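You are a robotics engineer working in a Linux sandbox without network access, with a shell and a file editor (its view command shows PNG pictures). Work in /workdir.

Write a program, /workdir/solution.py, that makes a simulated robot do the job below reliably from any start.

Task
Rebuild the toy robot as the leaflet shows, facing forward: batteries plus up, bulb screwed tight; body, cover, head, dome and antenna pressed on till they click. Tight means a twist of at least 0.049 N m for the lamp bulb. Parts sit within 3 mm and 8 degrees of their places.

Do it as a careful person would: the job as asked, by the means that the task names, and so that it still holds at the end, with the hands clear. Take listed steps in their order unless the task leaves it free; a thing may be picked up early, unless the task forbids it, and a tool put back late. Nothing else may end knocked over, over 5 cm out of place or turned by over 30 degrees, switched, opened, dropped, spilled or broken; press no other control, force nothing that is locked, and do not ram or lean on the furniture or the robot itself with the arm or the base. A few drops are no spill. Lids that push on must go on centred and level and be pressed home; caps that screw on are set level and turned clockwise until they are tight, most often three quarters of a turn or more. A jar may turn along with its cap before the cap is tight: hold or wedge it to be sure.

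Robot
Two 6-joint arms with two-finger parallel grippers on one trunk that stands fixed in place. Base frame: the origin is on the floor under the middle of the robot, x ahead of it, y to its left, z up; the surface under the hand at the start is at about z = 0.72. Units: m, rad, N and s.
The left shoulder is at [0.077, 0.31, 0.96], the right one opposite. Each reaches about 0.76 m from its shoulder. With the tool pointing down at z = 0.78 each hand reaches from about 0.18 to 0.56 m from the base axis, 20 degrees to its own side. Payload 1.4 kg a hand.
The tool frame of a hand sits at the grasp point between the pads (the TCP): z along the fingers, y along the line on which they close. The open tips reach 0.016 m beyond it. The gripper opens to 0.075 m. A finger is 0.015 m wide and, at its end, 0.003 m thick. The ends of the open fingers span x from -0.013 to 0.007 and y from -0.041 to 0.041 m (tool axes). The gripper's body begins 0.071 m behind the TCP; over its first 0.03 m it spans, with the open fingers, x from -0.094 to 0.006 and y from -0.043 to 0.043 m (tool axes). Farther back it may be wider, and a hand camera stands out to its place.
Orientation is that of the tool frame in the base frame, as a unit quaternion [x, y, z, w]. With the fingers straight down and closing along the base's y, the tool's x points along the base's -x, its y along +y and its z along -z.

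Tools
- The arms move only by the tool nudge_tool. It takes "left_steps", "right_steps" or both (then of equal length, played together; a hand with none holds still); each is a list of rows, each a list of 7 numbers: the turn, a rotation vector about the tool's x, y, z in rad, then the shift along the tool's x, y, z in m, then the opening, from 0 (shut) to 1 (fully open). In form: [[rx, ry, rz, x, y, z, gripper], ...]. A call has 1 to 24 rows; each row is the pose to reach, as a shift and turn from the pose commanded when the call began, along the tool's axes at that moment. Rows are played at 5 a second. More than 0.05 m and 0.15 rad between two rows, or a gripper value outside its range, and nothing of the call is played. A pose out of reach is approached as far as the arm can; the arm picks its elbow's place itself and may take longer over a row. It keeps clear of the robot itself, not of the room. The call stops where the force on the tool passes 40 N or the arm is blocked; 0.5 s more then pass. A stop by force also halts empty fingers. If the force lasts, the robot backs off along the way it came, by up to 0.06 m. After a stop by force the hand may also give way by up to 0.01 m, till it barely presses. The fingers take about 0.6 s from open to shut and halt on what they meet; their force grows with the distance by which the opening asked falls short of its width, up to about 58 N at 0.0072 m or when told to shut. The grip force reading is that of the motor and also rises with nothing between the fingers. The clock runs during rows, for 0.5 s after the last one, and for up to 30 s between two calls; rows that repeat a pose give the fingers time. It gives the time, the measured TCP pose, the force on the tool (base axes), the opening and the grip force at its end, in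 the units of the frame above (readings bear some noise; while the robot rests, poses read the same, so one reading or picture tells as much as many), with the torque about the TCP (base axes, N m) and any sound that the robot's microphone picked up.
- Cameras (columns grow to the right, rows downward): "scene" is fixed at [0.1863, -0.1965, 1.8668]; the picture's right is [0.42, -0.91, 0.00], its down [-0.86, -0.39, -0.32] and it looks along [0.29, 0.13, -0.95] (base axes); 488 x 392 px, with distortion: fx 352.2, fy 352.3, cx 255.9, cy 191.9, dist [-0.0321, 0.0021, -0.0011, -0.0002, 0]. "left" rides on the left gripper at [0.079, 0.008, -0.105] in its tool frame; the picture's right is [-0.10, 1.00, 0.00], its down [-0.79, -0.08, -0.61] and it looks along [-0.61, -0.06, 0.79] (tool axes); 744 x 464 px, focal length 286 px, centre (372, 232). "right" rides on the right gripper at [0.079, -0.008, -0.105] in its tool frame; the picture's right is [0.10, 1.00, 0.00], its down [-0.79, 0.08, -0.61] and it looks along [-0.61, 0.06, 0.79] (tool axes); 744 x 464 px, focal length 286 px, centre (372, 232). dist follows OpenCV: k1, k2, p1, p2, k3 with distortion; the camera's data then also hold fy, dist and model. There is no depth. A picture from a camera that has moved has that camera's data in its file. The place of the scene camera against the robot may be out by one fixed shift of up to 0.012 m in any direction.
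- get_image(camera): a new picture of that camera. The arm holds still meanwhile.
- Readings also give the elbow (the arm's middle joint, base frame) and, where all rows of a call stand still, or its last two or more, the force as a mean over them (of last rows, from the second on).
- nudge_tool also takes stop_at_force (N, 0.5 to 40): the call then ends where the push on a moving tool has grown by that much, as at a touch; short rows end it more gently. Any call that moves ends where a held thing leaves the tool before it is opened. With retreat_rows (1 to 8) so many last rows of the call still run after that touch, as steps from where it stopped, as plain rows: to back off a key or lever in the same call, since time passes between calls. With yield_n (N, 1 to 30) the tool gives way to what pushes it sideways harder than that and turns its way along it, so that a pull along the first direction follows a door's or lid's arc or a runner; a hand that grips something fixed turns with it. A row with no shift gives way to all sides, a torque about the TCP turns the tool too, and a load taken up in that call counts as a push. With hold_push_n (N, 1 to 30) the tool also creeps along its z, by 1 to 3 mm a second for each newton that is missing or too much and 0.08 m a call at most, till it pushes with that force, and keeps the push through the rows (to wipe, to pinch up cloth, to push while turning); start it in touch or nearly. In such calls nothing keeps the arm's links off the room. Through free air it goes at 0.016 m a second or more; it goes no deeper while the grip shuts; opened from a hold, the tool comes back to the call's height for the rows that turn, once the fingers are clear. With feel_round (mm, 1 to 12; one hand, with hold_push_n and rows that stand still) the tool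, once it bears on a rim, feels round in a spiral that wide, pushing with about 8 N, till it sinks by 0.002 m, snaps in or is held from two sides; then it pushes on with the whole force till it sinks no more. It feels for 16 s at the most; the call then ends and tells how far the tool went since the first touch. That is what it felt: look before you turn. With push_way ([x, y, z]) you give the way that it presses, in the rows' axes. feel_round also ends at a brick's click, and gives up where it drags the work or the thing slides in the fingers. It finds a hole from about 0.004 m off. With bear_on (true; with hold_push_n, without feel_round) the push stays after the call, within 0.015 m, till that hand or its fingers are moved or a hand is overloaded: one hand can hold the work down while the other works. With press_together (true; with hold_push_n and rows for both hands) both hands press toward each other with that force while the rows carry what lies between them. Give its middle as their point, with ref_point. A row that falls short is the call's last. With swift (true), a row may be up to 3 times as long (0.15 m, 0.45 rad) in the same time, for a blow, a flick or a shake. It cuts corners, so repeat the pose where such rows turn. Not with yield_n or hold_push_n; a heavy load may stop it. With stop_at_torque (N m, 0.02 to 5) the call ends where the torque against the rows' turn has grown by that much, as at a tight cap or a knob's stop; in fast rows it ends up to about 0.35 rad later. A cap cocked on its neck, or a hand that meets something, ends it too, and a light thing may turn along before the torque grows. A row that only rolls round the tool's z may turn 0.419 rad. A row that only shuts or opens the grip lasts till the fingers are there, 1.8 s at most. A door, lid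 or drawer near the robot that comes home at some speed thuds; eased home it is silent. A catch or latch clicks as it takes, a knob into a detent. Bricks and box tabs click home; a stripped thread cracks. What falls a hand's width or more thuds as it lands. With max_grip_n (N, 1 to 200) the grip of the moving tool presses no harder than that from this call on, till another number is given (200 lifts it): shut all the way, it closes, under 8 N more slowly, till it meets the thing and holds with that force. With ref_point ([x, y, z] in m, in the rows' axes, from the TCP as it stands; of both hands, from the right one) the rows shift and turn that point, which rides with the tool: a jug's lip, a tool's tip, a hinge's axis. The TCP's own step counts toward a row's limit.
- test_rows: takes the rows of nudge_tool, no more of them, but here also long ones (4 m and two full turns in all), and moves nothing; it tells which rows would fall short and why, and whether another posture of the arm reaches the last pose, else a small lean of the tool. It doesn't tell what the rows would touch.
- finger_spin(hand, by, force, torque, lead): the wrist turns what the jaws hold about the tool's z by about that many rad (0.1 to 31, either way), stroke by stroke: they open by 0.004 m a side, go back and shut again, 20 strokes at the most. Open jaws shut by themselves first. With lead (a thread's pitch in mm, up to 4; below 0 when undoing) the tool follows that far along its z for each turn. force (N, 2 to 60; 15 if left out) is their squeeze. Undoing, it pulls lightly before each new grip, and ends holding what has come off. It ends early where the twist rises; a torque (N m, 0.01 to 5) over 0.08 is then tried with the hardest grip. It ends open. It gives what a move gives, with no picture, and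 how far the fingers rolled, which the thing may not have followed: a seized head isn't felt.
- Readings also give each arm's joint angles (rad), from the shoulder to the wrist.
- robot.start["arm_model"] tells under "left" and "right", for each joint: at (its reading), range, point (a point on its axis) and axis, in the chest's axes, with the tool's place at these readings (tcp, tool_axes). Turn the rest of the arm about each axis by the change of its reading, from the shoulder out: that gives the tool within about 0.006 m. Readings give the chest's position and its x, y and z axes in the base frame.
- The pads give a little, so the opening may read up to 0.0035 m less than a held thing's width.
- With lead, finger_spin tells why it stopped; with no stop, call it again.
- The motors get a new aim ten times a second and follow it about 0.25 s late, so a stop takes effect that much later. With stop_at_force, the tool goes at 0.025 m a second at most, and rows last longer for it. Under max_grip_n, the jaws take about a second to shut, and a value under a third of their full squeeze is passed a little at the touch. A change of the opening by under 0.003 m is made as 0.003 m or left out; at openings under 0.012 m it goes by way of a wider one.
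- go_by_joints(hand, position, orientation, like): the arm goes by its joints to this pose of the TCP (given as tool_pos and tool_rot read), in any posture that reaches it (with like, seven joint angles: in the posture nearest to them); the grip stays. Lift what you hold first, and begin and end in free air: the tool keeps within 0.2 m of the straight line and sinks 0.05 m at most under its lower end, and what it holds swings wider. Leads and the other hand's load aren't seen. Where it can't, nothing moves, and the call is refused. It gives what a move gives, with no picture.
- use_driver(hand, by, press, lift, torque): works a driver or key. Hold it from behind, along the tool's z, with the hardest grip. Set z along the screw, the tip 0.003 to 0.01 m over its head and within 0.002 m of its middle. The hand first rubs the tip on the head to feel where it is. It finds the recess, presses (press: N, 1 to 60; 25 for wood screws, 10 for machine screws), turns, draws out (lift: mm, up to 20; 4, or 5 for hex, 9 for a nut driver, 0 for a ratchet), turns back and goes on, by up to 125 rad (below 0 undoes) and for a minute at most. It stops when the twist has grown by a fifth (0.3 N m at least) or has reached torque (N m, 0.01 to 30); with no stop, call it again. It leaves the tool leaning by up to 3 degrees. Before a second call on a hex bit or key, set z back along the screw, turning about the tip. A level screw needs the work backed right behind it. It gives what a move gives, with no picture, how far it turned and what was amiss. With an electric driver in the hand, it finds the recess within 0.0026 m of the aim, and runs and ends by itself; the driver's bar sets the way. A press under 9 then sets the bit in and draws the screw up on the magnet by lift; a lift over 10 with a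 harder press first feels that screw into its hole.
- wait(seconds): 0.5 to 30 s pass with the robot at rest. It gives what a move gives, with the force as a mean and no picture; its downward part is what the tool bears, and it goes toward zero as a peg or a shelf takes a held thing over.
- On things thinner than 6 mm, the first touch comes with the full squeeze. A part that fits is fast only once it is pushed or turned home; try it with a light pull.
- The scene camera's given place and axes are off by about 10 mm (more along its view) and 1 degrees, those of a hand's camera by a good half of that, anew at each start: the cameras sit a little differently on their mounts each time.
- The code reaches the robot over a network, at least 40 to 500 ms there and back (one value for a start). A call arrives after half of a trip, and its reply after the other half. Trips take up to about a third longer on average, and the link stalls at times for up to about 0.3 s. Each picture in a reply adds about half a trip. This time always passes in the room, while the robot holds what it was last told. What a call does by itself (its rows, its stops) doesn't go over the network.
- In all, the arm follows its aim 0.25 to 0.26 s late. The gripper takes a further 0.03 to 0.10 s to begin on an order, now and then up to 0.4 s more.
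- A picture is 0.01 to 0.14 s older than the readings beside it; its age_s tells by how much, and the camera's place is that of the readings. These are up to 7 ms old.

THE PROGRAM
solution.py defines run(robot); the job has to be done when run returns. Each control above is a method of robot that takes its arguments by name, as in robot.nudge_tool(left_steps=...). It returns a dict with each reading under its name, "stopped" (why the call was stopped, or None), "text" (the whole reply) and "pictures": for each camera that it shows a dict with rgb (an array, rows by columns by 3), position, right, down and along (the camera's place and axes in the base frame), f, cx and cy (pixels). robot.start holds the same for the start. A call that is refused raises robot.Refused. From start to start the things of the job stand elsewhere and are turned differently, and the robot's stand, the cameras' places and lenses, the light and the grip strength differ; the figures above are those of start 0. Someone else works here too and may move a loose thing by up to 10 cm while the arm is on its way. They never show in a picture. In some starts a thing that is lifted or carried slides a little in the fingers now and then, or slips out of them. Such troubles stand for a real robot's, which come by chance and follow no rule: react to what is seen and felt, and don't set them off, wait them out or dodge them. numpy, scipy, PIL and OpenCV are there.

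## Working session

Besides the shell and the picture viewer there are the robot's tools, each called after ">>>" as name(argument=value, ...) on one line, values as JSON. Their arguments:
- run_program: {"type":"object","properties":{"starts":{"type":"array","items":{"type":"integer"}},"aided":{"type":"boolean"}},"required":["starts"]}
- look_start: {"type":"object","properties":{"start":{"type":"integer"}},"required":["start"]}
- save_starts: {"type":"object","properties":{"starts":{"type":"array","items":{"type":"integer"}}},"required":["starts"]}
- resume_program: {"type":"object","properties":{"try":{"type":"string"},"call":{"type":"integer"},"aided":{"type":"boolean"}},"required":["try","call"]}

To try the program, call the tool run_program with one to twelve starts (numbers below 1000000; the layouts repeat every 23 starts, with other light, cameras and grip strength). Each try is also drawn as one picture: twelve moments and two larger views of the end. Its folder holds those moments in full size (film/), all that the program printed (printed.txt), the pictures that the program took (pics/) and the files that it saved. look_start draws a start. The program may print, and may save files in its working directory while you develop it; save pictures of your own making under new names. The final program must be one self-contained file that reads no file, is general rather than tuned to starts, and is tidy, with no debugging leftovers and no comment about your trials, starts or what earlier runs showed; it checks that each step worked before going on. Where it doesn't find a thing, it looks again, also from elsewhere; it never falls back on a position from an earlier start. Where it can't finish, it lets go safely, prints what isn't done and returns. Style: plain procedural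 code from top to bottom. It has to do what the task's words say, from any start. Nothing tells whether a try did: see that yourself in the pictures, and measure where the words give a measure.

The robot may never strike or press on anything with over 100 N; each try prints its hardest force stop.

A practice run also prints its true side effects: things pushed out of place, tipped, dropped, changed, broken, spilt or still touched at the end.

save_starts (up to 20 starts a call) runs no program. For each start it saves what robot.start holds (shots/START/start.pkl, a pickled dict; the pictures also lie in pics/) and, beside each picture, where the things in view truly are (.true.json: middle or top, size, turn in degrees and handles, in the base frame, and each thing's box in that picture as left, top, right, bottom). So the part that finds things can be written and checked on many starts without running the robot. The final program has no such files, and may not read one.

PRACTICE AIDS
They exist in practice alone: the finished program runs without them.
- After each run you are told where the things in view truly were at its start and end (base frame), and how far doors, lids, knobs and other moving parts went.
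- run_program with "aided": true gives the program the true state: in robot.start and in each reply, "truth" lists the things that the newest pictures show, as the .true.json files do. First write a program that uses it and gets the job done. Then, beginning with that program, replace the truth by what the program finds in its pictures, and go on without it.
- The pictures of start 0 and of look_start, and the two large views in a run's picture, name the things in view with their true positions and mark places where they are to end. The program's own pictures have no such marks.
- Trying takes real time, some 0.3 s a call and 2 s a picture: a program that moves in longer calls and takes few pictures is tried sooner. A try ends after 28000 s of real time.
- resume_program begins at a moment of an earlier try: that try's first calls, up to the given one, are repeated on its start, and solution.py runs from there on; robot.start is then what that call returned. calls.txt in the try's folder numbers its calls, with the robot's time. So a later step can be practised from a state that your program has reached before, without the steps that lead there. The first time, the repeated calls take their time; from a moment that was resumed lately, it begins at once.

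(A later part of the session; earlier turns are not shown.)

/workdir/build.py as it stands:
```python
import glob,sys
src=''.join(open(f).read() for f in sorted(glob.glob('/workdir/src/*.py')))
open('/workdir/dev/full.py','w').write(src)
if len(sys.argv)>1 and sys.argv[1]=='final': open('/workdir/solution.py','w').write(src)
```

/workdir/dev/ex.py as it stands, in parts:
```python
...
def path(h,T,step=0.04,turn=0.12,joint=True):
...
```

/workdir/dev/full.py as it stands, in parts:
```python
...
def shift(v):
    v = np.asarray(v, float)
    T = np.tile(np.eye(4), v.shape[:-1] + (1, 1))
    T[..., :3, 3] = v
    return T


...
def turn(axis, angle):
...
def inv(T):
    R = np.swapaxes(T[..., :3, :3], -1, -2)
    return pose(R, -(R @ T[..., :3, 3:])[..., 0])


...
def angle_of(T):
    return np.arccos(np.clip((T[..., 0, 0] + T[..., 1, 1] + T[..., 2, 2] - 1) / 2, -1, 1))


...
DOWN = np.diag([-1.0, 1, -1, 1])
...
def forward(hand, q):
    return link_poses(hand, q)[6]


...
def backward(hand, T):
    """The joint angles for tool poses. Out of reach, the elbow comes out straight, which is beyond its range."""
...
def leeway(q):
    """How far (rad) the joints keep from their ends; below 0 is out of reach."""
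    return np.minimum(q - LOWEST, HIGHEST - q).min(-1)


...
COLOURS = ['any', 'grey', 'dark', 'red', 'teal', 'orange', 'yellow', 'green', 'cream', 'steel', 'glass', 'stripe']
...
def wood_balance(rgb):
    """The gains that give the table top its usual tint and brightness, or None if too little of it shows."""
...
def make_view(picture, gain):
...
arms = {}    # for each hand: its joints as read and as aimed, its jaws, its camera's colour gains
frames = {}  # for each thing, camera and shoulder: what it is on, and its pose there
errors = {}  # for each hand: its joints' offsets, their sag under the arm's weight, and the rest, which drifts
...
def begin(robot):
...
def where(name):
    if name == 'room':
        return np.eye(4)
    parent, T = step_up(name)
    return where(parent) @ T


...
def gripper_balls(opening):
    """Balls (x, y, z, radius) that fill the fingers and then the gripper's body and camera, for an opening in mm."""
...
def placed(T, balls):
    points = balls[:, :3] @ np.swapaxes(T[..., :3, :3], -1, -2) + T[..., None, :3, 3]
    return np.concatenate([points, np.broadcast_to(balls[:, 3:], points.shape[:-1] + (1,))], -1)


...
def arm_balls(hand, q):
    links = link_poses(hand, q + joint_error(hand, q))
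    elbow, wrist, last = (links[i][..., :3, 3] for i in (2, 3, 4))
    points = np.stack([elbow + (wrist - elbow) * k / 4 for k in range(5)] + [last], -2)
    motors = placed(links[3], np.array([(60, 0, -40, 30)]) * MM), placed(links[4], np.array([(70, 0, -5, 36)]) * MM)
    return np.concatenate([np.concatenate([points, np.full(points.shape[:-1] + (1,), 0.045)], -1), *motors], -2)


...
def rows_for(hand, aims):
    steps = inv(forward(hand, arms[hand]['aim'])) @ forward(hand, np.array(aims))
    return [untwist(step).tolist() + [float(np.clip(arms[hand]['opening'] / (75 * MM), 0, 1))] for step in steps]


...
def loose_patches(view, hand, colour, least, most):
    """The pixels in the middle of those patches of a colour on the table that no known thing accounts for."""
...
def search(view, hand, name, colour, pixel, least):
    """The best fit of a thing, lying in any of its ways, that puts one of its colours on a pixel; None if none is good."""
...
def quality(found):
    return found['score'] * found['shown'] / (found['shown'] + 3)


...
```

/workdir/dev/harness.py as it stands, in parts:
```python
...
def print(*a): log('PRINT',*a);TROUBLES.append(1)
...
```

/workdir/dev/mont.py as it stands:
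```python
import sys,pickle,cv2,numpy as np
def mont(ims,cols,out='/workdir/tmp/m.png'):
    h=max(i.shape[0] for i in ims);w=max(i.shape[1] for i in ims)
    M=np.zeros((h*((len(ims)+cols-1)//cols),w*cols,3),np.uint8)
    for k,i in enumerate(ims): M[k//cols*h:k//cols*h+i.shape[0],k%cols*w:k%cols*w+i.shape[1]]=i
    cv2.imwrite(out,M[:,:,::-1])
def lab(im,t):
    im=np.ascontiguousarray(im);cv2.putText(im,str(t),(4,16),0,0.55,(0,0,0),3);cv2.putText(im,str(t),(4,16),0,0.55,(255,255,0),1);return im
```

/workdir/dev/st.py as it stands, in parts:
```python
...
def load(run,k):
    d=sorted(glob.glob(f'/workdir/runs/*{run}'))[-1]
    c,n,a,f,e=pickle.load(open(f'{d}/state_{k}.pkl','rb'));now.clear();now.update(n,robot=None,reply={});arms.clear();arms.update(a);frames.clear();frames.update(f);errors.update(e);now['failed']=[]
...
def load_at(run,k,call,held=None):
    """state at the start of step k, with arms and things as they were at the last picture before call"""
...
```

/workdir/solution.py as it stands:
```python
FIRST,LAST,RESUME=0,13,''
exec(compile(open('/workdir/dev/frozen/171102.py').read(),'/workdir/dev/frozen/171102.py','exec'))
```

```bash
cd /workdir && grep -h "test_rows" runs/019_*/log.txt | sed 's/^\[[^]]*\] *//' | sort | uniq -c | sort -rn | head -8 | cut -c1-420; grep -h "would meet" runs/01*/log.txt | sed 's/^\[[^]]*\] *//' | cut -c1-330 | sort | uniq -c | sort -rn | head -12; cat dev/ed.py; cat dev/tools.py | head -60
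```

```text
    918 TEXT test_rows every row is in reach
      2 TEXT test_rows left hand would fall short: row 20 (row 20: the arm is stretched; short by 0.035 m and 5.603 rad; another posture of the arm reaches the last pose)
      2 TEXT test_rows left hand would fall short: row 20 (row 20: joint 6 at its end (1 is at the shoulder); short by 0.006 m and 2.81 rad; another posture of the arm reaches the last pose)
      2 TEXT test_rows left hand would fall short: row 16, 17, 18, 19, 20 (row 16: joint 6 at its end (1 is at the shoulder); short by 0.009 m and 3.124 rad; another posture of the arm reaches the last pose)
      1 TEXT test_rows right hand would fall short: row 20 (row 20: joint 6 at its end (1 is at the shoulder); short by 0.007 m and 2.566 rad; another posture of the arm reaches the last pose)
      1 TEXT test_rows right hand would fall short: row 19, 20 (row 19: joint 6 at its end (1 is at the shoulder); short by 0.006 m and 3.107 rad; another posture of the arm reaches the last pose)
      1 TEXT test_rows right hand would fall short: row 18, 19, 20 (row 18: joint 4 at its end (1 is at the shoulder); short by 0.012 m and 5.009 rad; another posture of the arm reaches the last pose)
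      1 TEXT test_rows right hand would fall short: row 18, 19, 20 (row 18: joint 4 at its end (1 is at the shoulder); short by 0.011 m and 5.079 rad; another posture of the arm reaches the last pose)
     15 TEXT nudge_tool left hand out of reach, approached as far as the arm can: row 1 (row 1: the arm would meet the other arm; short by 0.006 m and 0.017 rad)
     12 TEXT test_rows left hand would fall short: row 23 (row 23: the arm would meet the robot's body; short by 0.016 m and 0.0 rad; no clear posture reaches the last pose from here; it does with the tool turned by [-0.14, 0.122, -0.192] rad about the base axes)
     12 TEXT test_rows left hand would fall short: row 23 (row 23: the arm would meet the robot's body; short by 0.015 m and 0.0 rad; no clear posture reaches the last pose from here; it does with the tool turned by [-0.14, 0.122, -0.192] rad about the base axes)
      7 TEXT nudge_tool left hand out of reach, approached as far as the arm can: row 1 (row 1: the arm would meet the other arm; short by 0.008 m and 0.017 rad)
      4 TEXT nudge_tool left hand out of reach, approached as far as the arm can: row 1 (row 1: the arm would meet the other arm; short by 0.005 m and 0.017 rad)
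      3 TEXT nudge_tool left hand out of reach, approached as far as the arm can: row 1 (row 1: the arm would meet the other arm; short by 0.009 m and 0.017 rad)
      2 TEXT nudge_tool right hand out of reach, approached as far as the arm can: row 2 (row 2: the arm would meet the other arm; short by 0.005 m and 0.017 rad)
      2 TEXT nudge_tool left hand out of reach, approached as far as the arm can: row 1 (row 1: the arm would meet the other arm; short by 0.007 m and 0.017 rad)
      1 TEXT test_rows left hand would fall short: row 19, 20 (row 19: the arm would meet the other arm; short by 0.01 m and 0.035 rad; no clear posture reaches the last pose from here; it does with the tool turned by [-0.087, -0.244, 0.017] rad about the base axes)
      1 TEXT test_rows left hand would fall short: row 18, 19, 20 (row 18: the arm would meet the other arm; short by 0.018 m and 0.052 rad; no clear posture reaches the last pose from here; it does with the tool turned by [-0.07, -0.244, 0.017] rad about the base axes)
      1 TEXT test_rows left hand would fall short: row 17, 18, 19, 20 (row 17: the arm would meet the other arm; short by 0.019 m and 0.07 rad; no clear posture reaches the last pose from here; it does with the tool turned by [-0.175, -0.192, 0.017] rad about the base axes)
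      1 TEXT test_rows left hand would fall short: row 16, 17, 18, 19, 20 (row 16: the arm would meet the other arm; short by 0.012 m and 0.035 rad; no clear posture reaches the last pose from here; it does with the tool turned by [-0.175, -0.192, 0.0] rad about the base axes)
import re
def sub(f,a,b,c=1):
    f='/workdir/src/'+[x for x in __import__('os').listdir('/workdir/src') if x.startswith(f)][0]
    s=open(f).read(); assert s.count(a)>=1,(f,a); assert c==0 or s.count(a)==1,('many',f,a); open(f,'w').write(s.replace(a,b))
def redef(f,name,text):
    f='/workdir/src/'+[x for x in __import__('os').listdir('/workdir/src') if x.startswith(f)][0]
    s=open(f).read(); m=re.search(r'^def '+name+r'\(.*?(?=\n\n\n|\Z)',s,re.S|re.M); assert m,name
    t=text.strip('\n')
    open(f,'w').write((s[:m.start()]+t+s[m.end():] if t else s[:m.start()]+s[m.end():].lstrip('\n')).rstrip('\n')+'\n')
"""dev helpers; exec'd after full.py"""
import pickle,time,sys,os
sys.path.insert(0,'/workdir/dev')
from mont import mont,lab
np.set_printoptions(precision=2,suppress=True,linewidth=190)
TN={'track base':'base','robot leg':'leg','robot body':'body','robot head':'head','battery':'battery','lamp bulb':'bulb','lamp dome':'dome','antenna':'antenna','dial panel':'panel','shoulder cover':'cover','robot arm':'arm'}
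def truth_list(truth):
    out=[]
    for t in truth or []:
        k=TN.get(t['name']) or (('rack' if t['centre'][2]>0.745 else 'tray') if t['name']=='foam block' else None)
        if k: out.append((k,np.array(t['centre']),t['yaw'],t.get('tilt',0)))
    return out
def yaw_tilt(T): return np.degrees(np.arctan2(T[1,0],T[0,0])),np.degrees(np.arccos(np.clip(T[2,2],-1,1)))
def overlay(rgb,view,hand,names=None,zoom=1):
    im=cv2.resize(rgb,None,fx=zoom,fy=zoom,interpolation=cv2.INTER_CUBIC); eye=where(hand+' camera')
    for n in names or known():
        if n not in frames: continue
        T=inv(eye)@where(n); m=shape(n)
        if apply(T,m['middle'])[2]<0.03: continue
        for p in project(view,apply(T,outline(view,m,T,screens_for(eye,n,middle_of(n),m['radius']))[0])):
            cv2.circle(im,tuple(np.round(((p+.5)*zoom-.5)*8).astype(int).tolist()),4,(255,0,255) if frames[n]['misses'] else (0,255,255),-1,cv2.LINE_AA,3)
    return np.ascontiguousarray(im[::-1,::-1])
def compare(truth):
    pairs=[];bad=[]
    for n in FOAMS+PARTS:
        c=[t for t in truth if t[0]==kind_of(n)]
        if n not in frames: bad.append(n+':MISSING'); continue
        if c: pairs.append((n,min(c,key=lambda t:np.linalg.norm(t[1]-middle_of(n)))))
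    if not pairs: return bad,0
    d=np.array([middle_of(n)-t[1] for n,t in pairs]); P=np.array([t[1] for n,t in pairs])
    good=np.linalg.norm(d-np.median(d,0),axis=1)<0.012
    A=np.zeros((len(d),2,3));A[:,0,0]=A[:,1,1]=1;A[:,0,2]=-P[:,1];A[:,1,2]=P[:,0]-0.5
    x=np.linalg.lstsq(A[good].reshape(-1,3),d[good,:2].ravel(),rcond=None)[0]; d[:,:2]-=A@x
    for (n,t),e in zip(pairs,d):
        y,tl=yaw_tilt(where(n));k=kind_of(n)
        dy=(y-t[2]+180)%360-180
        if k=='leg': dy=(dy+90)%180-90
        if k in ROUND or t[3]>45: dy=0
        dt=tl-t[3]
        if k=='leg' and tl>135: dt-=180
        if np.linalg.norm(e)>0.003 or abs(dy)>4 or abs(dt)>5 or frames[n]['misses']: bad.append(f"{n}:{np.round(e*1e3).astype(int).tolist()} y{dy:.0f} t{dt:.0f} m{frames[n]['misses']}")
    return bad,np.median(np.linalg.norm(d,axis=1))*1e3
```

View /workdir/start0/pics/000_scene.png

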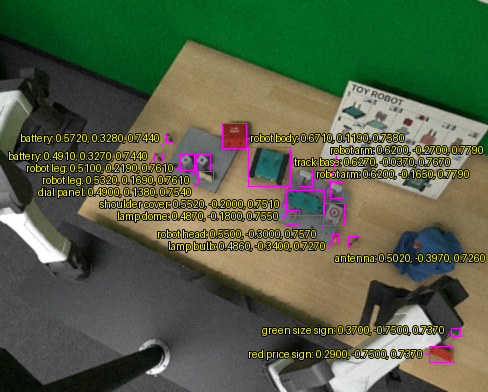

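```bash
cd /workdir && python build.py && cat > dev/probe_trunk.py <<'EOF'
exec(open('/workdir/dev/full.py').read())
import pickle,re
def run(robot):
    begin(robot);out=[];rng=np.random.default_rng(0);hand='right'
    safe=backward(hand,shift([0.33,-0.25,0.97])@DOWN)
    n=0
    while n<150:
        T=shift([rng.uniform(0.12,0.3),rng.uniform(-0.42,0.06),rng.uniform(0.74,0.97)])@turn(2,rng.uniform(-np.pi,np.pi))@turn(1,rng.uniform(0,1.1))@turn(2,rng.uniform(-np.pi,np.pi))@DOWN
        q=backward(hand,T)
        if leeway(q)<0.03: continue
        q0=backward(hand,shift([0.13,0,0])@T)
        if leeway(q0)<0.03: continue
        way=np.vstack([np.linspace(arms[hand]['q'],safe,3)[1:],np.linspace(safe,q0,5)[1:],backward(hand,shift(np.outer(np.linspace(0.13,0,19)[1:],[1,0,0]))@T)])
        if leeway(way).min()<0.0: continue
        b=np.concatenate([placed(forward(hand,q),gripper_balls(75)),arm_balls(hand,q)])
        x,z=b[:,0]-b[:,3],b[:,2]-b[:,3]
        if np.maximum(x-0.13,z-1.03).min()>0: continue
        if angle_of(inv(forward(hand,arms[hand]['q']))@forward(hand,way)).max()>2.9: continue
        t=robot.test_rows(right_steps=rows_for(hand,way))['text'];n+=1
        out.append((way,t))
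    pickle.dump(out,open('probe.pkl','wb'));print(sum('meet' in t for _,t in out))
EOF
echo "exec(open('/workdir/dev/probe_trunk.py').read())" > solution.py
```

```text
(no output)
```

>>> run_program(starts=[0], aided=true)

```text
start 0: the program ran to its end; ended at 56 s after 150 calls; force stops 0; side effects: none; picture: runs/020_start0/film.png
truly, at the start (base frame, m): track base middle [0.627, -0.037, 0.767], turned -81.0 degrees; robot leg middle [0.532, 0.169, 0.761], turned -13.0 degrees; robot leg middle [0.51, 0.219, 0.761], turned 64.0 degrees; battery middle [0.491, 0.327, 0.744], turned -100.0 degrees; battery middle [0.572, 0.328, 0.744], turned -39.0 degrees; dial panel middle [0.49, 0.138, 0.754], turned -90.0 degrees; robot arm middle [0.62, -0.165, 0.779], turned -90.0 degrees; robot arm middle [0.62, -0.27, 0.779], turned -90.0 degrees; robot body middle [0.671, 0.119, 0.758], turned 119.0 degrees; shoulder cover middle [0.552, -0.2, 0.751], turned -90.0 degrees; robot head middle [0.55, -0.3, 0.757], turned 0.0 degrees; lamp bulb middle [0.486, -0.34, 0.727], turned -1.0 degrees; lamp dome middle [0.487, -0.18, 0.755], turned -90.0 degrees; antenna middle [0.502, -0.397, 0.726], turned -25.0 degrees; red price sign middle [0.29, -0.75, 0.737], turned -90.0 degrees; green size sign middle [0.37, -0.75, 0.737], turned -90.0 degrees
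truly, at the end (base frame, m): track base middle [0.627, -0.037, 0.767], turned -81.0 degrees; robot leg middle [0.532, 0.169, 0.761], turned -13.0 degrees; robot leg middle [0.51, 0.219, 0.761], turned 64.0 degrees; battery middle [0.491, 0.327, 0.744], turned -100.0 degrees; battery middle [0.572, 0.328, 0.744], turned -39.0 degrees; dial panel middle [0.49, 0.138, 0.754], turned -90.0 degrees; robot arm middle [0.62, -0.165, 0.779], turned -90.0 degrees; robot arm middle [0.62, -0.27, 0.779], turned -90.0 degrees; robot body middle [0.671, 0.119, 0.758], turned 119.0 degrees; shoulder cover middle [0.552, -0.2, 0.751], turned -90.0 degrees; robot head middle [0.55, -0.3, 0.757], turned 0.0 degrees; lamp bulb middle [0.486, -0.34, 0.727], turned -1.0 degrees; lamp dome middle [0.487, -0.18, 0.755], turned -90.0 degrees; antenna middle [0.502, -0.397, 0.726], turned -25.0 degrees; red price sign middle [0.29, -0.75, 0.737], turned -90.0 degrees; green size sign middle [0.37, -0.75, 0.737], turned -90.0 degrees
99
```

```bash
cd /workdir && cat > dev/fit_trunk.py <<'EOF'
exec(open('dev/st.py').read())
import re
out=pickle.load(open('runs/020_start0/probe.pkl','rb'));hand='right'
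free=[];hit=[]
for way,t in out:
    m=re.search(r'row (\d+): ([^;]*); short by ([\d.]+)',t)
    if not m: free+=list(way[7:]);continue
    k=int(m[1])-1
    free+=list(way[7:k])
    if 'body' in m[2] and k>=7: hit.append((way[k],float(m[3])))
    elif k<7: pass
    else: print(t[:150])
free=np.array(free);H=np.array([h[0] for h in hit]);print(len(free),len(H),np.percentile([h[1] for h in hit],[10,50,90]))
B=lambda q:np.concatenate([placed(forward(hand,q),gripper_balls(75)),arm_balls(hand,q)],-2)
for w in('offset','sag','drift'): errors[f'{hand} {w}']=np.zeros(6)
bf,bh=B(free),B(H)
def gap(b,p):
    xf,zt,zb,r,zc=p
    x,y,z,rad=np.moveaxis(b,-1,0)
    d=np.stack([x-xf,np.maximum(z-zt,zb-z)],-1);plate=np.linalg.norm(np.maximum(d,0),axis=-1)+np.minimum(d.max(-1),0)-rad
    d=np.stack([np.hypot(x-0.06,np.abs(y)-0.3)-r,z-zc],-1);col=np.linalg.norm(np.maximum(d,0),axis=-1)+np.minimum(d.max(-1),0)-rad
    return np.minimum(plate,col).min(-1)
best=[]
for p in itertools.product(np.arange(0.06,0.2,0.01),np.arange(0.86,0.99,0.02),(0.6,0.8,0.84,0.86),(0.0,0.06,0.09),(1.0,)):
    gf,gh=gap(bf[::3],p),gap(bh,p)
    best.append((np.mean(np.minimum(np.maximum(gh,0),.03))+8*np.mean(np.minimum(np.maximum(-gf,0),.03)),p))
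best.sort(key=lambda b:b[0])
for s,p in best[:6]: print(round(s*1e3,2),np.round(p,3),np.percentile(gap(bh,p),[5,25,50,75,95])*1e3,np.percentile(gap(bf,p),[0,1,5])*1e3)
p=best[0][1]
for q,b in zip(H,bh):
    g=gap(b[:,None],p);i=g.argmin();print(np.round(b[i]*1e3).astype(int),i-len(b),round(g[i]*1e3),end=' | ')
EOF
OMP_NUM_THREADS=1 python dev/fit_trunk.py
```

```text
1698 88 [0.   0.01 0.01]
5.55 [0.16 0.86 0.6  0.06 1.  ] [-18.38  -9.43  -2.15   1.52   5.95] [-34.26 -15.41  -2.71]
5.56 [0.16 0.86 0.8  0.06 1.  ] [-18.38  -9.07  -1.84   1.59   5.95] [-34.26 -15.41  -2.7 ]
7.01 [0.16 0.86 0.84 0.06 1.  ] [-17.56  -7.86  -0.37   3.87  14.28] [-26.96 -15.41  -2.7 ]
7.43 [0.17 0.86 0.84 0.06 1.  ] [-21.92 -11.65  -8.13  -2.33   8.74] [-26.96 -15.41  -7.03]
7.45 [0.17 0.86 0.8  0.06 1.  ] [-22.71 -14.85  -9.32  -5.22   1.69] [-41.04 -15.72  -7.37]
7.68 [0.17 0.86 0.6  0.06 1.  ] [-22.71 -15.05  -9.69  -6.27   1.69] [-41.04 -15.72  -7.37]
[ 165 -368  859    3] -83 2 | [ 140 -283  877   24] -9 -7 | [ 123 -304  931   24] -9 -21 | [ 105 -313 1010   24] -9 -14 | [ 157 -444  856   10] -51 -13 | [181  28 851  16] -40 5 | [175  -9 823  24] -9 -9 | [ 172 -342  854   10] -50 1 | [ 162 -307  862    3] -74 0 | [159 -50 866   4] -66 2 | [175  46 860  24] -9 -9 | [168  20 804  16] -40 -8 | [ 125 -311  941   24] -9 -18 | [169 -97 855   9] -56 0 | [128  48 888   2] -124 27 | [184  79 852  16] -40 8 | [174   5 815   8] -22 6 | [176 -49 876  34] -14 -11 | [138  -3 876   8] -22 8 | [ 175 -430  842   16] -43 -1 | [160 -15 861   2] -130 0 | [ 172 -218  836   10] -50 2 | [ 158 -345  860    2] -124 -2 | [ 80  32 882  24] -9 -2 | [ 174 -138  796   24] -9 -10 | [171 -73 838  24] -9 -13 | [179 -65 820  24] -9 -5 | [ 108 -254  950   16] -28 -10 | [ 126 -289 1025   24] -9 2 | [ 182 -239  846   24] -9 -2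 | [173 -20 810  16] -40 -3 | [ 176 -225  826   10] -51 6 | [  77 -222 1032   24] -9 13 | [159 -36 790   2] -124 -2 | [171  -7 866   8] -22 4 | [183  30 869  45] -3 -21 | [172  48 831  10] -50 1 | [ 157 -270  858    2] -131 -3 | [167  36 885  45] -3 -19 | [ 141 -457  845    4] -66 -19 | [  96 -346  980   24] -9 -26 | [ 131 -285  959   10] -51 3 | [158 -32 819   2] -130 -4 | [ 159 -233  828    2] -131 -3 | [168 -89 850  24] -9 -16 | [ 143 -157  867   24] -9 -17 | [163 -47 858   3] -82 0 | [  79 -370 1007   24] -9 -10 | [190  14 833  45] -3 -15 | [ 165 -465  859    8] -27 -3 | [175 -91 854  24] -9 -9 | [ 152 -141  773    2] -131 -10 | [ 163 -352  850    2] -130 2 | [160 -59 859   2] -84 -2 | [162 -59 892  45] -3 -13 | [ 173 -215  825   10] -50 3 | [ 167 -200  805    9] -57 -2 | [ 172 -136  865   16] -40 -3 | [ 125 -272  922    8] -16 2 | [ 159 -303  788    2] -131 -2 | [ 169 -141  865    8] -22 3 | [ 160 -154  850    2] -130 -2 | [174 -51 859   8] -22 6 | [173 -84 887  45] -3 -15 | [161 -26 860   2] -103 -1 | [ 118 -274  995   10] -51 -7 | [171 -22 863   7] -52 4 | [ 135 -274  971   24] -9 -4 | [ 164 -169  857    9] -56 -4 | [ 165 -379  867    9] -57 0 | [165 -61 867   9] -56 0 | [ 165 -170  823    2] -130 3 | [163 -99 866   7] -64 0 | [ 172 -405  865    8] -27 5 | [ 172 -182  861   24] -9 -12 | [ 164 -328  865    9] -57 -3 | [ 163 -392  806    2] -125 2 | [  74 -224  928   24] -9 -7 | [  98 -242  994   24] -9 -15 | [ 164 -419  860    9] -57 -5 | [ 168 -351  824    8] -27 0 | [176  62 857  16] -28 0 | [ 169 -387  861    8] -27 1 | [ 159 -402  858    2] -115 -2 | [ 118 -396  885   24] -9 1 | [172 -32 844  10] -50 1 | [172  -2 843  10] -50 2 | [ 180 -137  882   45] -3 -15 | 
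```

```bash
cd /workdir; W=170 bash dev/lg.sh 019_start8 118 150; cat dev/see.py; cat dev/lg.sh
```

```text
"""usage: see.py RUN call[:name[:half]] ...   pictures with the model drawn in (env RAW=1: none; COLS)"""
exec(open('/workdir/dev/full.py').read());exec(open('/workdir/dev/tools.py').read())
import glob
d=glob.glob(f'/workdir/runs/*{sys.argv[1]}')[-1];REC,SNAP=pickle.load(open(d+'/rec.pkl','rb'))
calls=[r[0] for r in REC if r[1]=='get_image'];files=sorted(glob.glob(d+'/pics/*.png'),key=lambda f:int(os.path.basename(f).split('_')[0]))[-len(calls):]
ims=[]
for a in sys.argv[2:]:
    a=a.split(':');c=int(a[0]);c=max(k for k in SNAP if k<=c);rgb=cv2.imread(files[calls.index(c)])[:,:,::-1]
    h,view,W,widths,r=SNAP[c];frames.clear()
    for n,T in W.items():
        if n not in SIDE: frames[n]=dict(on='room',pose=T,misses=0,trust=1)
    for x in SIDE: arms[x]=dict(width=widths[x])
    where=lambda n:W[n]
    half=int(a[2]) if len(a)>2 else 70;zoom=1 if len(a)<2 else 240/half
    im=np.ascontiguousarray(cv2.resize(rgb,None,fx=zoom,fy=zoom,interpolation=cv2.INTER_CUBIC)[::-1,::-1]) if os.environ.get('RAW') else overlay(rgb,view,h,None,zoom)
    if len(a)>1:
        n,*z=a[1].replace('_',' ').split('@');p=apply(W[n],np.array([0,0,float(z[0])*MM]) if z else shape(n)['middle'])
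        u=(view['size']-1-project(view,apply(inv(W[h+' camera']),p)[None])[0])*zoom
        im=cv2.warpAffine(im,np.array([[1,0,240-u[0]],[0,1,240-u[1]]]),(480,480))
    ims.append(lab(im,f'{c} {h}'))
mont(ims,int(os.environ.get('COLS',2 if ims[0].shape[1]>500 else 3)))
# usage: lg.sh RUN FROMSTEP TOSTEP [extra grep -v patterns]
d=$(ls -d /workdir/runs/*$1 | tail -1)
sed -n "/STEP $2 /,/STEP $(($3+1)) /p" $d/log.txt | grep -v -e ' look:' -e 'glide:' -e 'aim_camera' -e 'every row is in' -e 'lead_in $' -e ' inspect [a-z]' -e 'take_hold [a-z]' -e 'put_in[ :]' -e 'let_go [a-z]' -e 'put_down[ :]' ${4:+-e "$4"} ${5:+-e "$5"} | sed -e 's/ [0-9]*s\] */] /' -e 's/look_at_toy: //' | cut -c1-${W:-150}
```

```bash
cd /workdir && awk -F'[][ ]' '$2>=100 && $2<=175' runs/019_start8/log.txt | grep -v -e 'every row' -e glide -e bring | cut -c1-190 | head -50; OMP_NUM_THREADS=1 python dev/see.py 019_start8 132 138
```

```text
[102 172s]  aim_camera: right dist 0.190 tilt 70
[103 172s]  look: r base=0.85 leg 2=0.59
[104 172s]  look: l base=0.76 leg 2=0.52
[104 172s]  look_at_toy: off [-0.4 0.9 -0.4 2.1 2.1 73.4] doubt 0.66
[104 172s]  lead_in 
[108 180s]   look: r base=0.85 leg 2=0.64
[109 180s]   look: l base=0.76 leg 2=0.55
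[109 180s]   look_at_toy: off [-1.2 0.3 0.2 0.3 1.1 68.8] doubt 0.52
[114 193s]   dip: 9.2 z 808.2 F[-0.7, 0.0, -0.7]
[115 193s]   look: r base=0.84 leg 2=0.66
[116 193s]   look: l base=0.74 leg 2=0.56
[116 193s]   look_at_toy: off [-2.5 0.5 -0.2 0.1 -0.9 58.1] doubt 0.47
[116 193s]  lead_in: True
[116 193s]  lower_in 
[118 199s]   look: r base=0.79 leg 2=0.76
[119 199s]   look: l base=0.70 leg 2=0.67
[119 199s]   look_at_toy: off [-0.4 0.2 0.4 -0.6 -0.4 0.3] doubt 0.43
[119 199s]  lower_in: True
[119 199s]  let_go leg 2
[122 206s]  let_go: est [303, -54, 775] y-135 t0 true [314, -46, 775] y46 t0
[122 206s] put_in: est [302, -55, 775] y-136 t0 true [314, -46, 775] y46 t0
[122 206s] finish 
[123 206s]  look: r base=0.80 leg 2=0.71
[124 206s]  look: l base=0.76 leg 2=0.77
[124 206s]  look_at_toy: off [-0.3 0.0 0.5 -0.4 -0.5 0.1] doubt 0.52
[124 206s] finish: True
[124 206s] ======== STEP 2 ('leg', 'base', (-20, 0, 30), 0)
[124 206s] locate 
[124 206s]  inspect leg 1
[125 206s]   TEXT test_rows left hand would fall short: row 18, 19, 20 (row 18: joint 6 at its end (1 is at the shoulder); short by 0.018 m and 3.142 rad; another posture of the arm reaches 
[127 215s]   aim_camera: left dist 0.158 tilt 40
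[128 215s]   look: l leg 1=0.90
[128 215s]  inspect: leg 1 True doubt 3.4 rivals 0 est [570, 293, 743] y39 t0 true [575, 307, 745] y40 t0
[128 215s] locate: leg 1
[128 215s] plan: leg 1 cost 0.1 left w30 lean 15>15 last True to [ 0.33 -0.03  0.75] pad [-1.  0. 27.]
[128 215s] take_hold leg 1
[132 223s]  look: l leg 1=0.05
[132 223s] PRINT Trouble: the leg is not where it was.
[132 223s] recover 
[132 223s] locate 
[134 226s]  aim_camera: left dist 0.251 tilt 20
[135 226s]  look: l leg 1=0.03
[137 229s]  aim_camera: left dist 0.189 tilt 20
[138 229s]  look: l leg 1=0.04
[140 233s]  aim_camera: left dist 0.189 tilt 20
[141 233s]  look: l tray=0.91 leg 1=0.03 battery 2=0.70
[143 236s]  aim_camera: left dist 0.189 tilt 30
[144 236s]  look: l leg 1=0.01
[146 239s]  aim_camera: left dist 0.186 tilt 20
[147 239s]  look: l tray=0.96 leg 1=0.02
```

View /workdir/tmp/m.png

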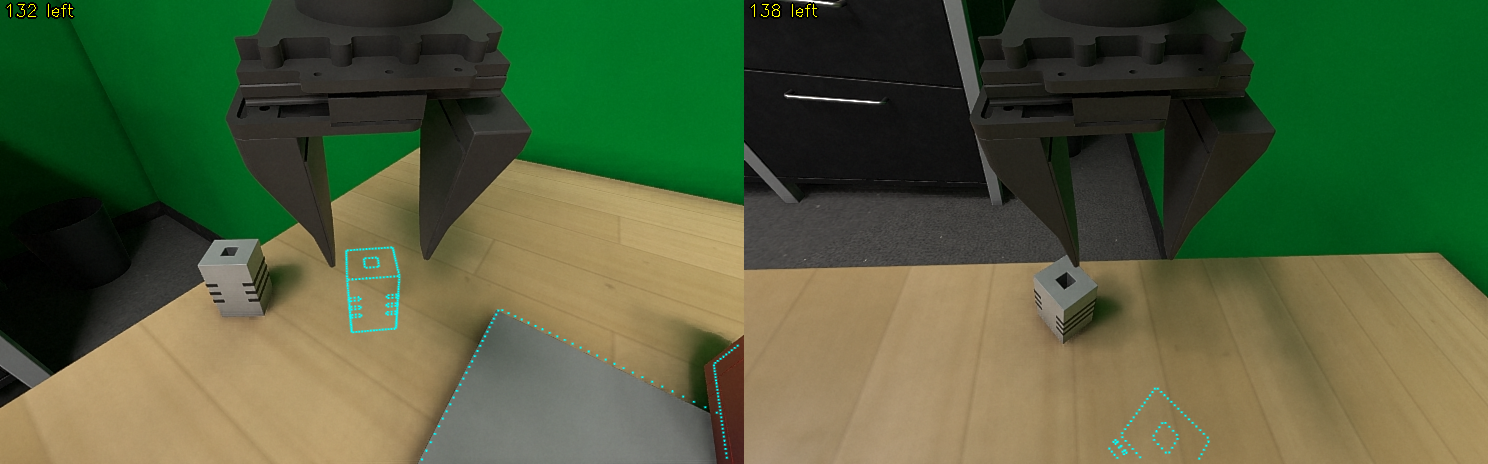

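```bash
cd /workdir && cat >> dev/st.py <<'EOF'
def picture(run,call):
    d=sorted(glob.glob(f'/workdir/runs/*{run}'))[-1];REC,SNAP=pickle.load(open(d+'/rec.pkl','rb'))
    calls=[r[0] for r in REC if r[1]=='get_image'];files=sorted(glob.glob(d+'/pics/*.png'),key=lambda f:int(os.path.basename(f).split('_')[0]))[-len(calls):]
    rgb=np.ascontiguousarray(cv2.imread(files[calls.index(call)])[:,:,::-1]);h,v=SNAP[call][:2];g=wood_balance(rgb)
    return make_view(dict(rgb=rgb,f=v['f'],cx=v['centre'][0]+.5,cy=v['centre'][1]+.5),arms[h]['gain'] if g is None else g),h,rgb
EOF
cat > tmp/t1.py <<'EOF'
exec(open('dev/st.py').read())
for c in (132,135,138):
    load_at('019_start8',2,c);v,h,rgb=picture('019_start8',c)
    frames['leg 1'].update(misses=1,trust=0)
    m=(v['colours'][COLOURS.index('stripe')]>128)
    ps=loose_patches(v,h,'stripe',50,1200);print(c,ps,loose_patches(v,h,'stripe',5,1200))
    for p in ps:
        f=search(v,h,'leg 1','stripe',p,0.3);print(p,f and (quality(f),f['edges'],f['colours'],f['shown'],(where(h+' camera')@f['pose'])[:3,3]))
    im=rgb.copy();im[m]=(255,0,255)
mont([np.ascontiguousarray(im[::-1,::-1])],1)
EOF
OMP_NUM_THREADS=1 python tmp/t1.py
```

```text
132 [array([514.  , 211.81])] [array([514.  , 211.81]), array([494.67, 175.06]), array([525.12, 166.06]), array([527.09, 226.3 ]), array([490.  , 163.06])]
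[514.   211.81] (np.float64(0.4884225749898139), np.float64(0.3511306592592612), np.float64(0.7776958767186786), np.float64(122.0455324554691), array([0.53, 0.4 , 0.7 ]))
135 [array([341.1 , 244.41])] [array([341.1 , 244.41]), array([702.88, 274.79]), array([428.78, 208.26]), array([430.62, 177.12]), array([445.68, 193.27])]
[341.1  244.41] (np.float64(0.49261860608945746), np.float64(0.40006334443710734), np.float64(0.6981346471649383), np.float64(125.56450323167499), array([0.61, 0.43, 0.72]))
138 [array([336.01, 253.89]), array([422.05, 182.72])] [array([336.01, 253.89]), array([422.05, 182.72]), array([427.68, 138.16]), array([739.93, 295.4 ]), array([448.74, 162.84])]
[336.01 253.89] (np.float64(0.5271775958045052), np.float64(0.45306513100985407), np.float64(0.6975756031801427), np.float64(137.92997883195812), array([0.57, 0.43, 0.74]))
[422.05 182.72] (np.float64(0.4545258239278556), np.float64(0.3555089245127186), np.float64(0.6717823174251195), np.float64(116.75676102838105), array([0.52, 0.41, 0.73]))
```

```bash
cd /workdir && grep -h check_hold runs/019_*/log.txt | sed 's/^\[[^]]*\] *check_hold //; s/\(leg\|arm\|battery\) [12]/\1/' | awk '{a[$1]=a[$1]" "$2} END{for(k in a) print k, a[k]}' | while read k rest; do echo "$k: $(echo $rest | tr ' ' '\n' | sort -n | tr '\n' ' ')"; done; grep -n "check_hold" runs/019_*/log.txt | awk '{for(i=1;i<=NF;i++) if($i=="moved" && $(i-1)<0.55) print}' | cut -c1-210
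```

```text
battery: 0.67 0.69 0.69 0.70 0.71 0.71 0.72 0.72 0.72 0.72 0.73 0.74 0.74 0.75 0.76 0.76 0.76 0.76 0.76 0.77 0.77 0.77 0.78 0.78 0.78 0.78 0.78 0.78 0.79 0.80 0.80 0.80 0.82 0.82 0.83 0.83 
leg: 0.35 0.43 0.49 0.52 0.54 0.67 0.69 0.78 0.82 0.83 0.83 0.83 0.83 0.84 0.85 0.85 0.85 0.86 0.86 0.88 0.88 0.88 0.88 0.89 0.89 0.89 0.90 0.90 0.90 0.90 0.91 0.91 0.91 0.92 0.92 0.92 0.92 0.92 0.92 0.92 0.92 0.93 0.93 0.93 0.93 0.93 0.93 
base: 0.73 0.73 0.77 0.78 0.78 0.80 0.80 0.81 0.82 0.82 0.82 0.85 0.86 0.86 0.87 0.87 0.88 0.90 
body: 0.73 0.75 0.75 0.78 0.78 0.79 0.82 0.82 0.83 0.83 0.84 0.84 0.84 0.84 0.84 0.85 0.85 0.85 0.85 0.85 0.85 0.85 0.85 0.86 0.86 0.87 0.88 0.88 0.89 0.89 0.89 0.90 0.90 0.90 0.91 0.92 0.92 0.92 0.93 0.93 0.93 0.95 
bulb: 0.63 0.66 0.68 0.70 0.72 0.78 0.81 0.81 0.83 0.84 
arm: 0.65 0.65 0.70 0.81 0.81 0.83 0.84 0.84 0.85 0.85 0.86 0.86 0.87 
panel: 0.62 0.64 0.68 0.68 0.69 0.69 0.69 0.70 0.70 0.71 0.73 0.74 0.74 0.74 0.74 0.74 0.75 0.75 0.75 0.75 0.75 0.76 0.76 0.76 0.76 0.77 0.77 0.77 0.78 0.80 0.80 0.82 0.83 
dome: 0.84 0.85 0.88 0.89 
head: 0.69 0.81 0.84 0.86 
cover: 0.70 0.74 0.74 0.75 0.75 0.75 0.78 0.80 0.81 0.82 0.82 0.83 0.83 0.83 0.84 0.85 0.86 0.86 
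runs/019_start17/log.txt:169:[143 264s]  check_hold leg 2 0.49 moved [0.2 -1.9 -0.2 5.5 -0.0 1.7] w29.1 est [331, -25, 853] y-135 t2 true [322, -49, 864] y48 t118
runs/019_start17/log.txt:244:[210 406s] check_hold leg 2 0.54 moved [0.7 0.3 -0.2 4.3 -0.1 1.5] w29.6 est [309, -49, 850] y-135 t0 true [315, -56, 851] y45 t0
runs/019_start21/log.txt:162:[141 265s] check_hold leg 2 0.43 moved [0.0 0.0 0.0 -0.0 -0.0 -0.0] w27.7 est [557, 210, 791] y-2 t0 true [607, 204, 790] y172 t0
runs/019_start21/log.txt:167:[144 274s]  check_hold leg 2 0.35 moved [0.0 0.0 0.0 0.0 -0.0 -0.0] w27.7 est [330, -25, 852] y-135 t0 true [371, 0, 851] y-142 t1
runs/019_start8/log.txt:110:[99 165s]  check_hold leg 2 0.52 moved [0.1 0.9 0.1 0.1 0.0 0.0] w29.7 est [302, -58, 850] y-136 t0 true [313, -51, 848] y45 t1
```

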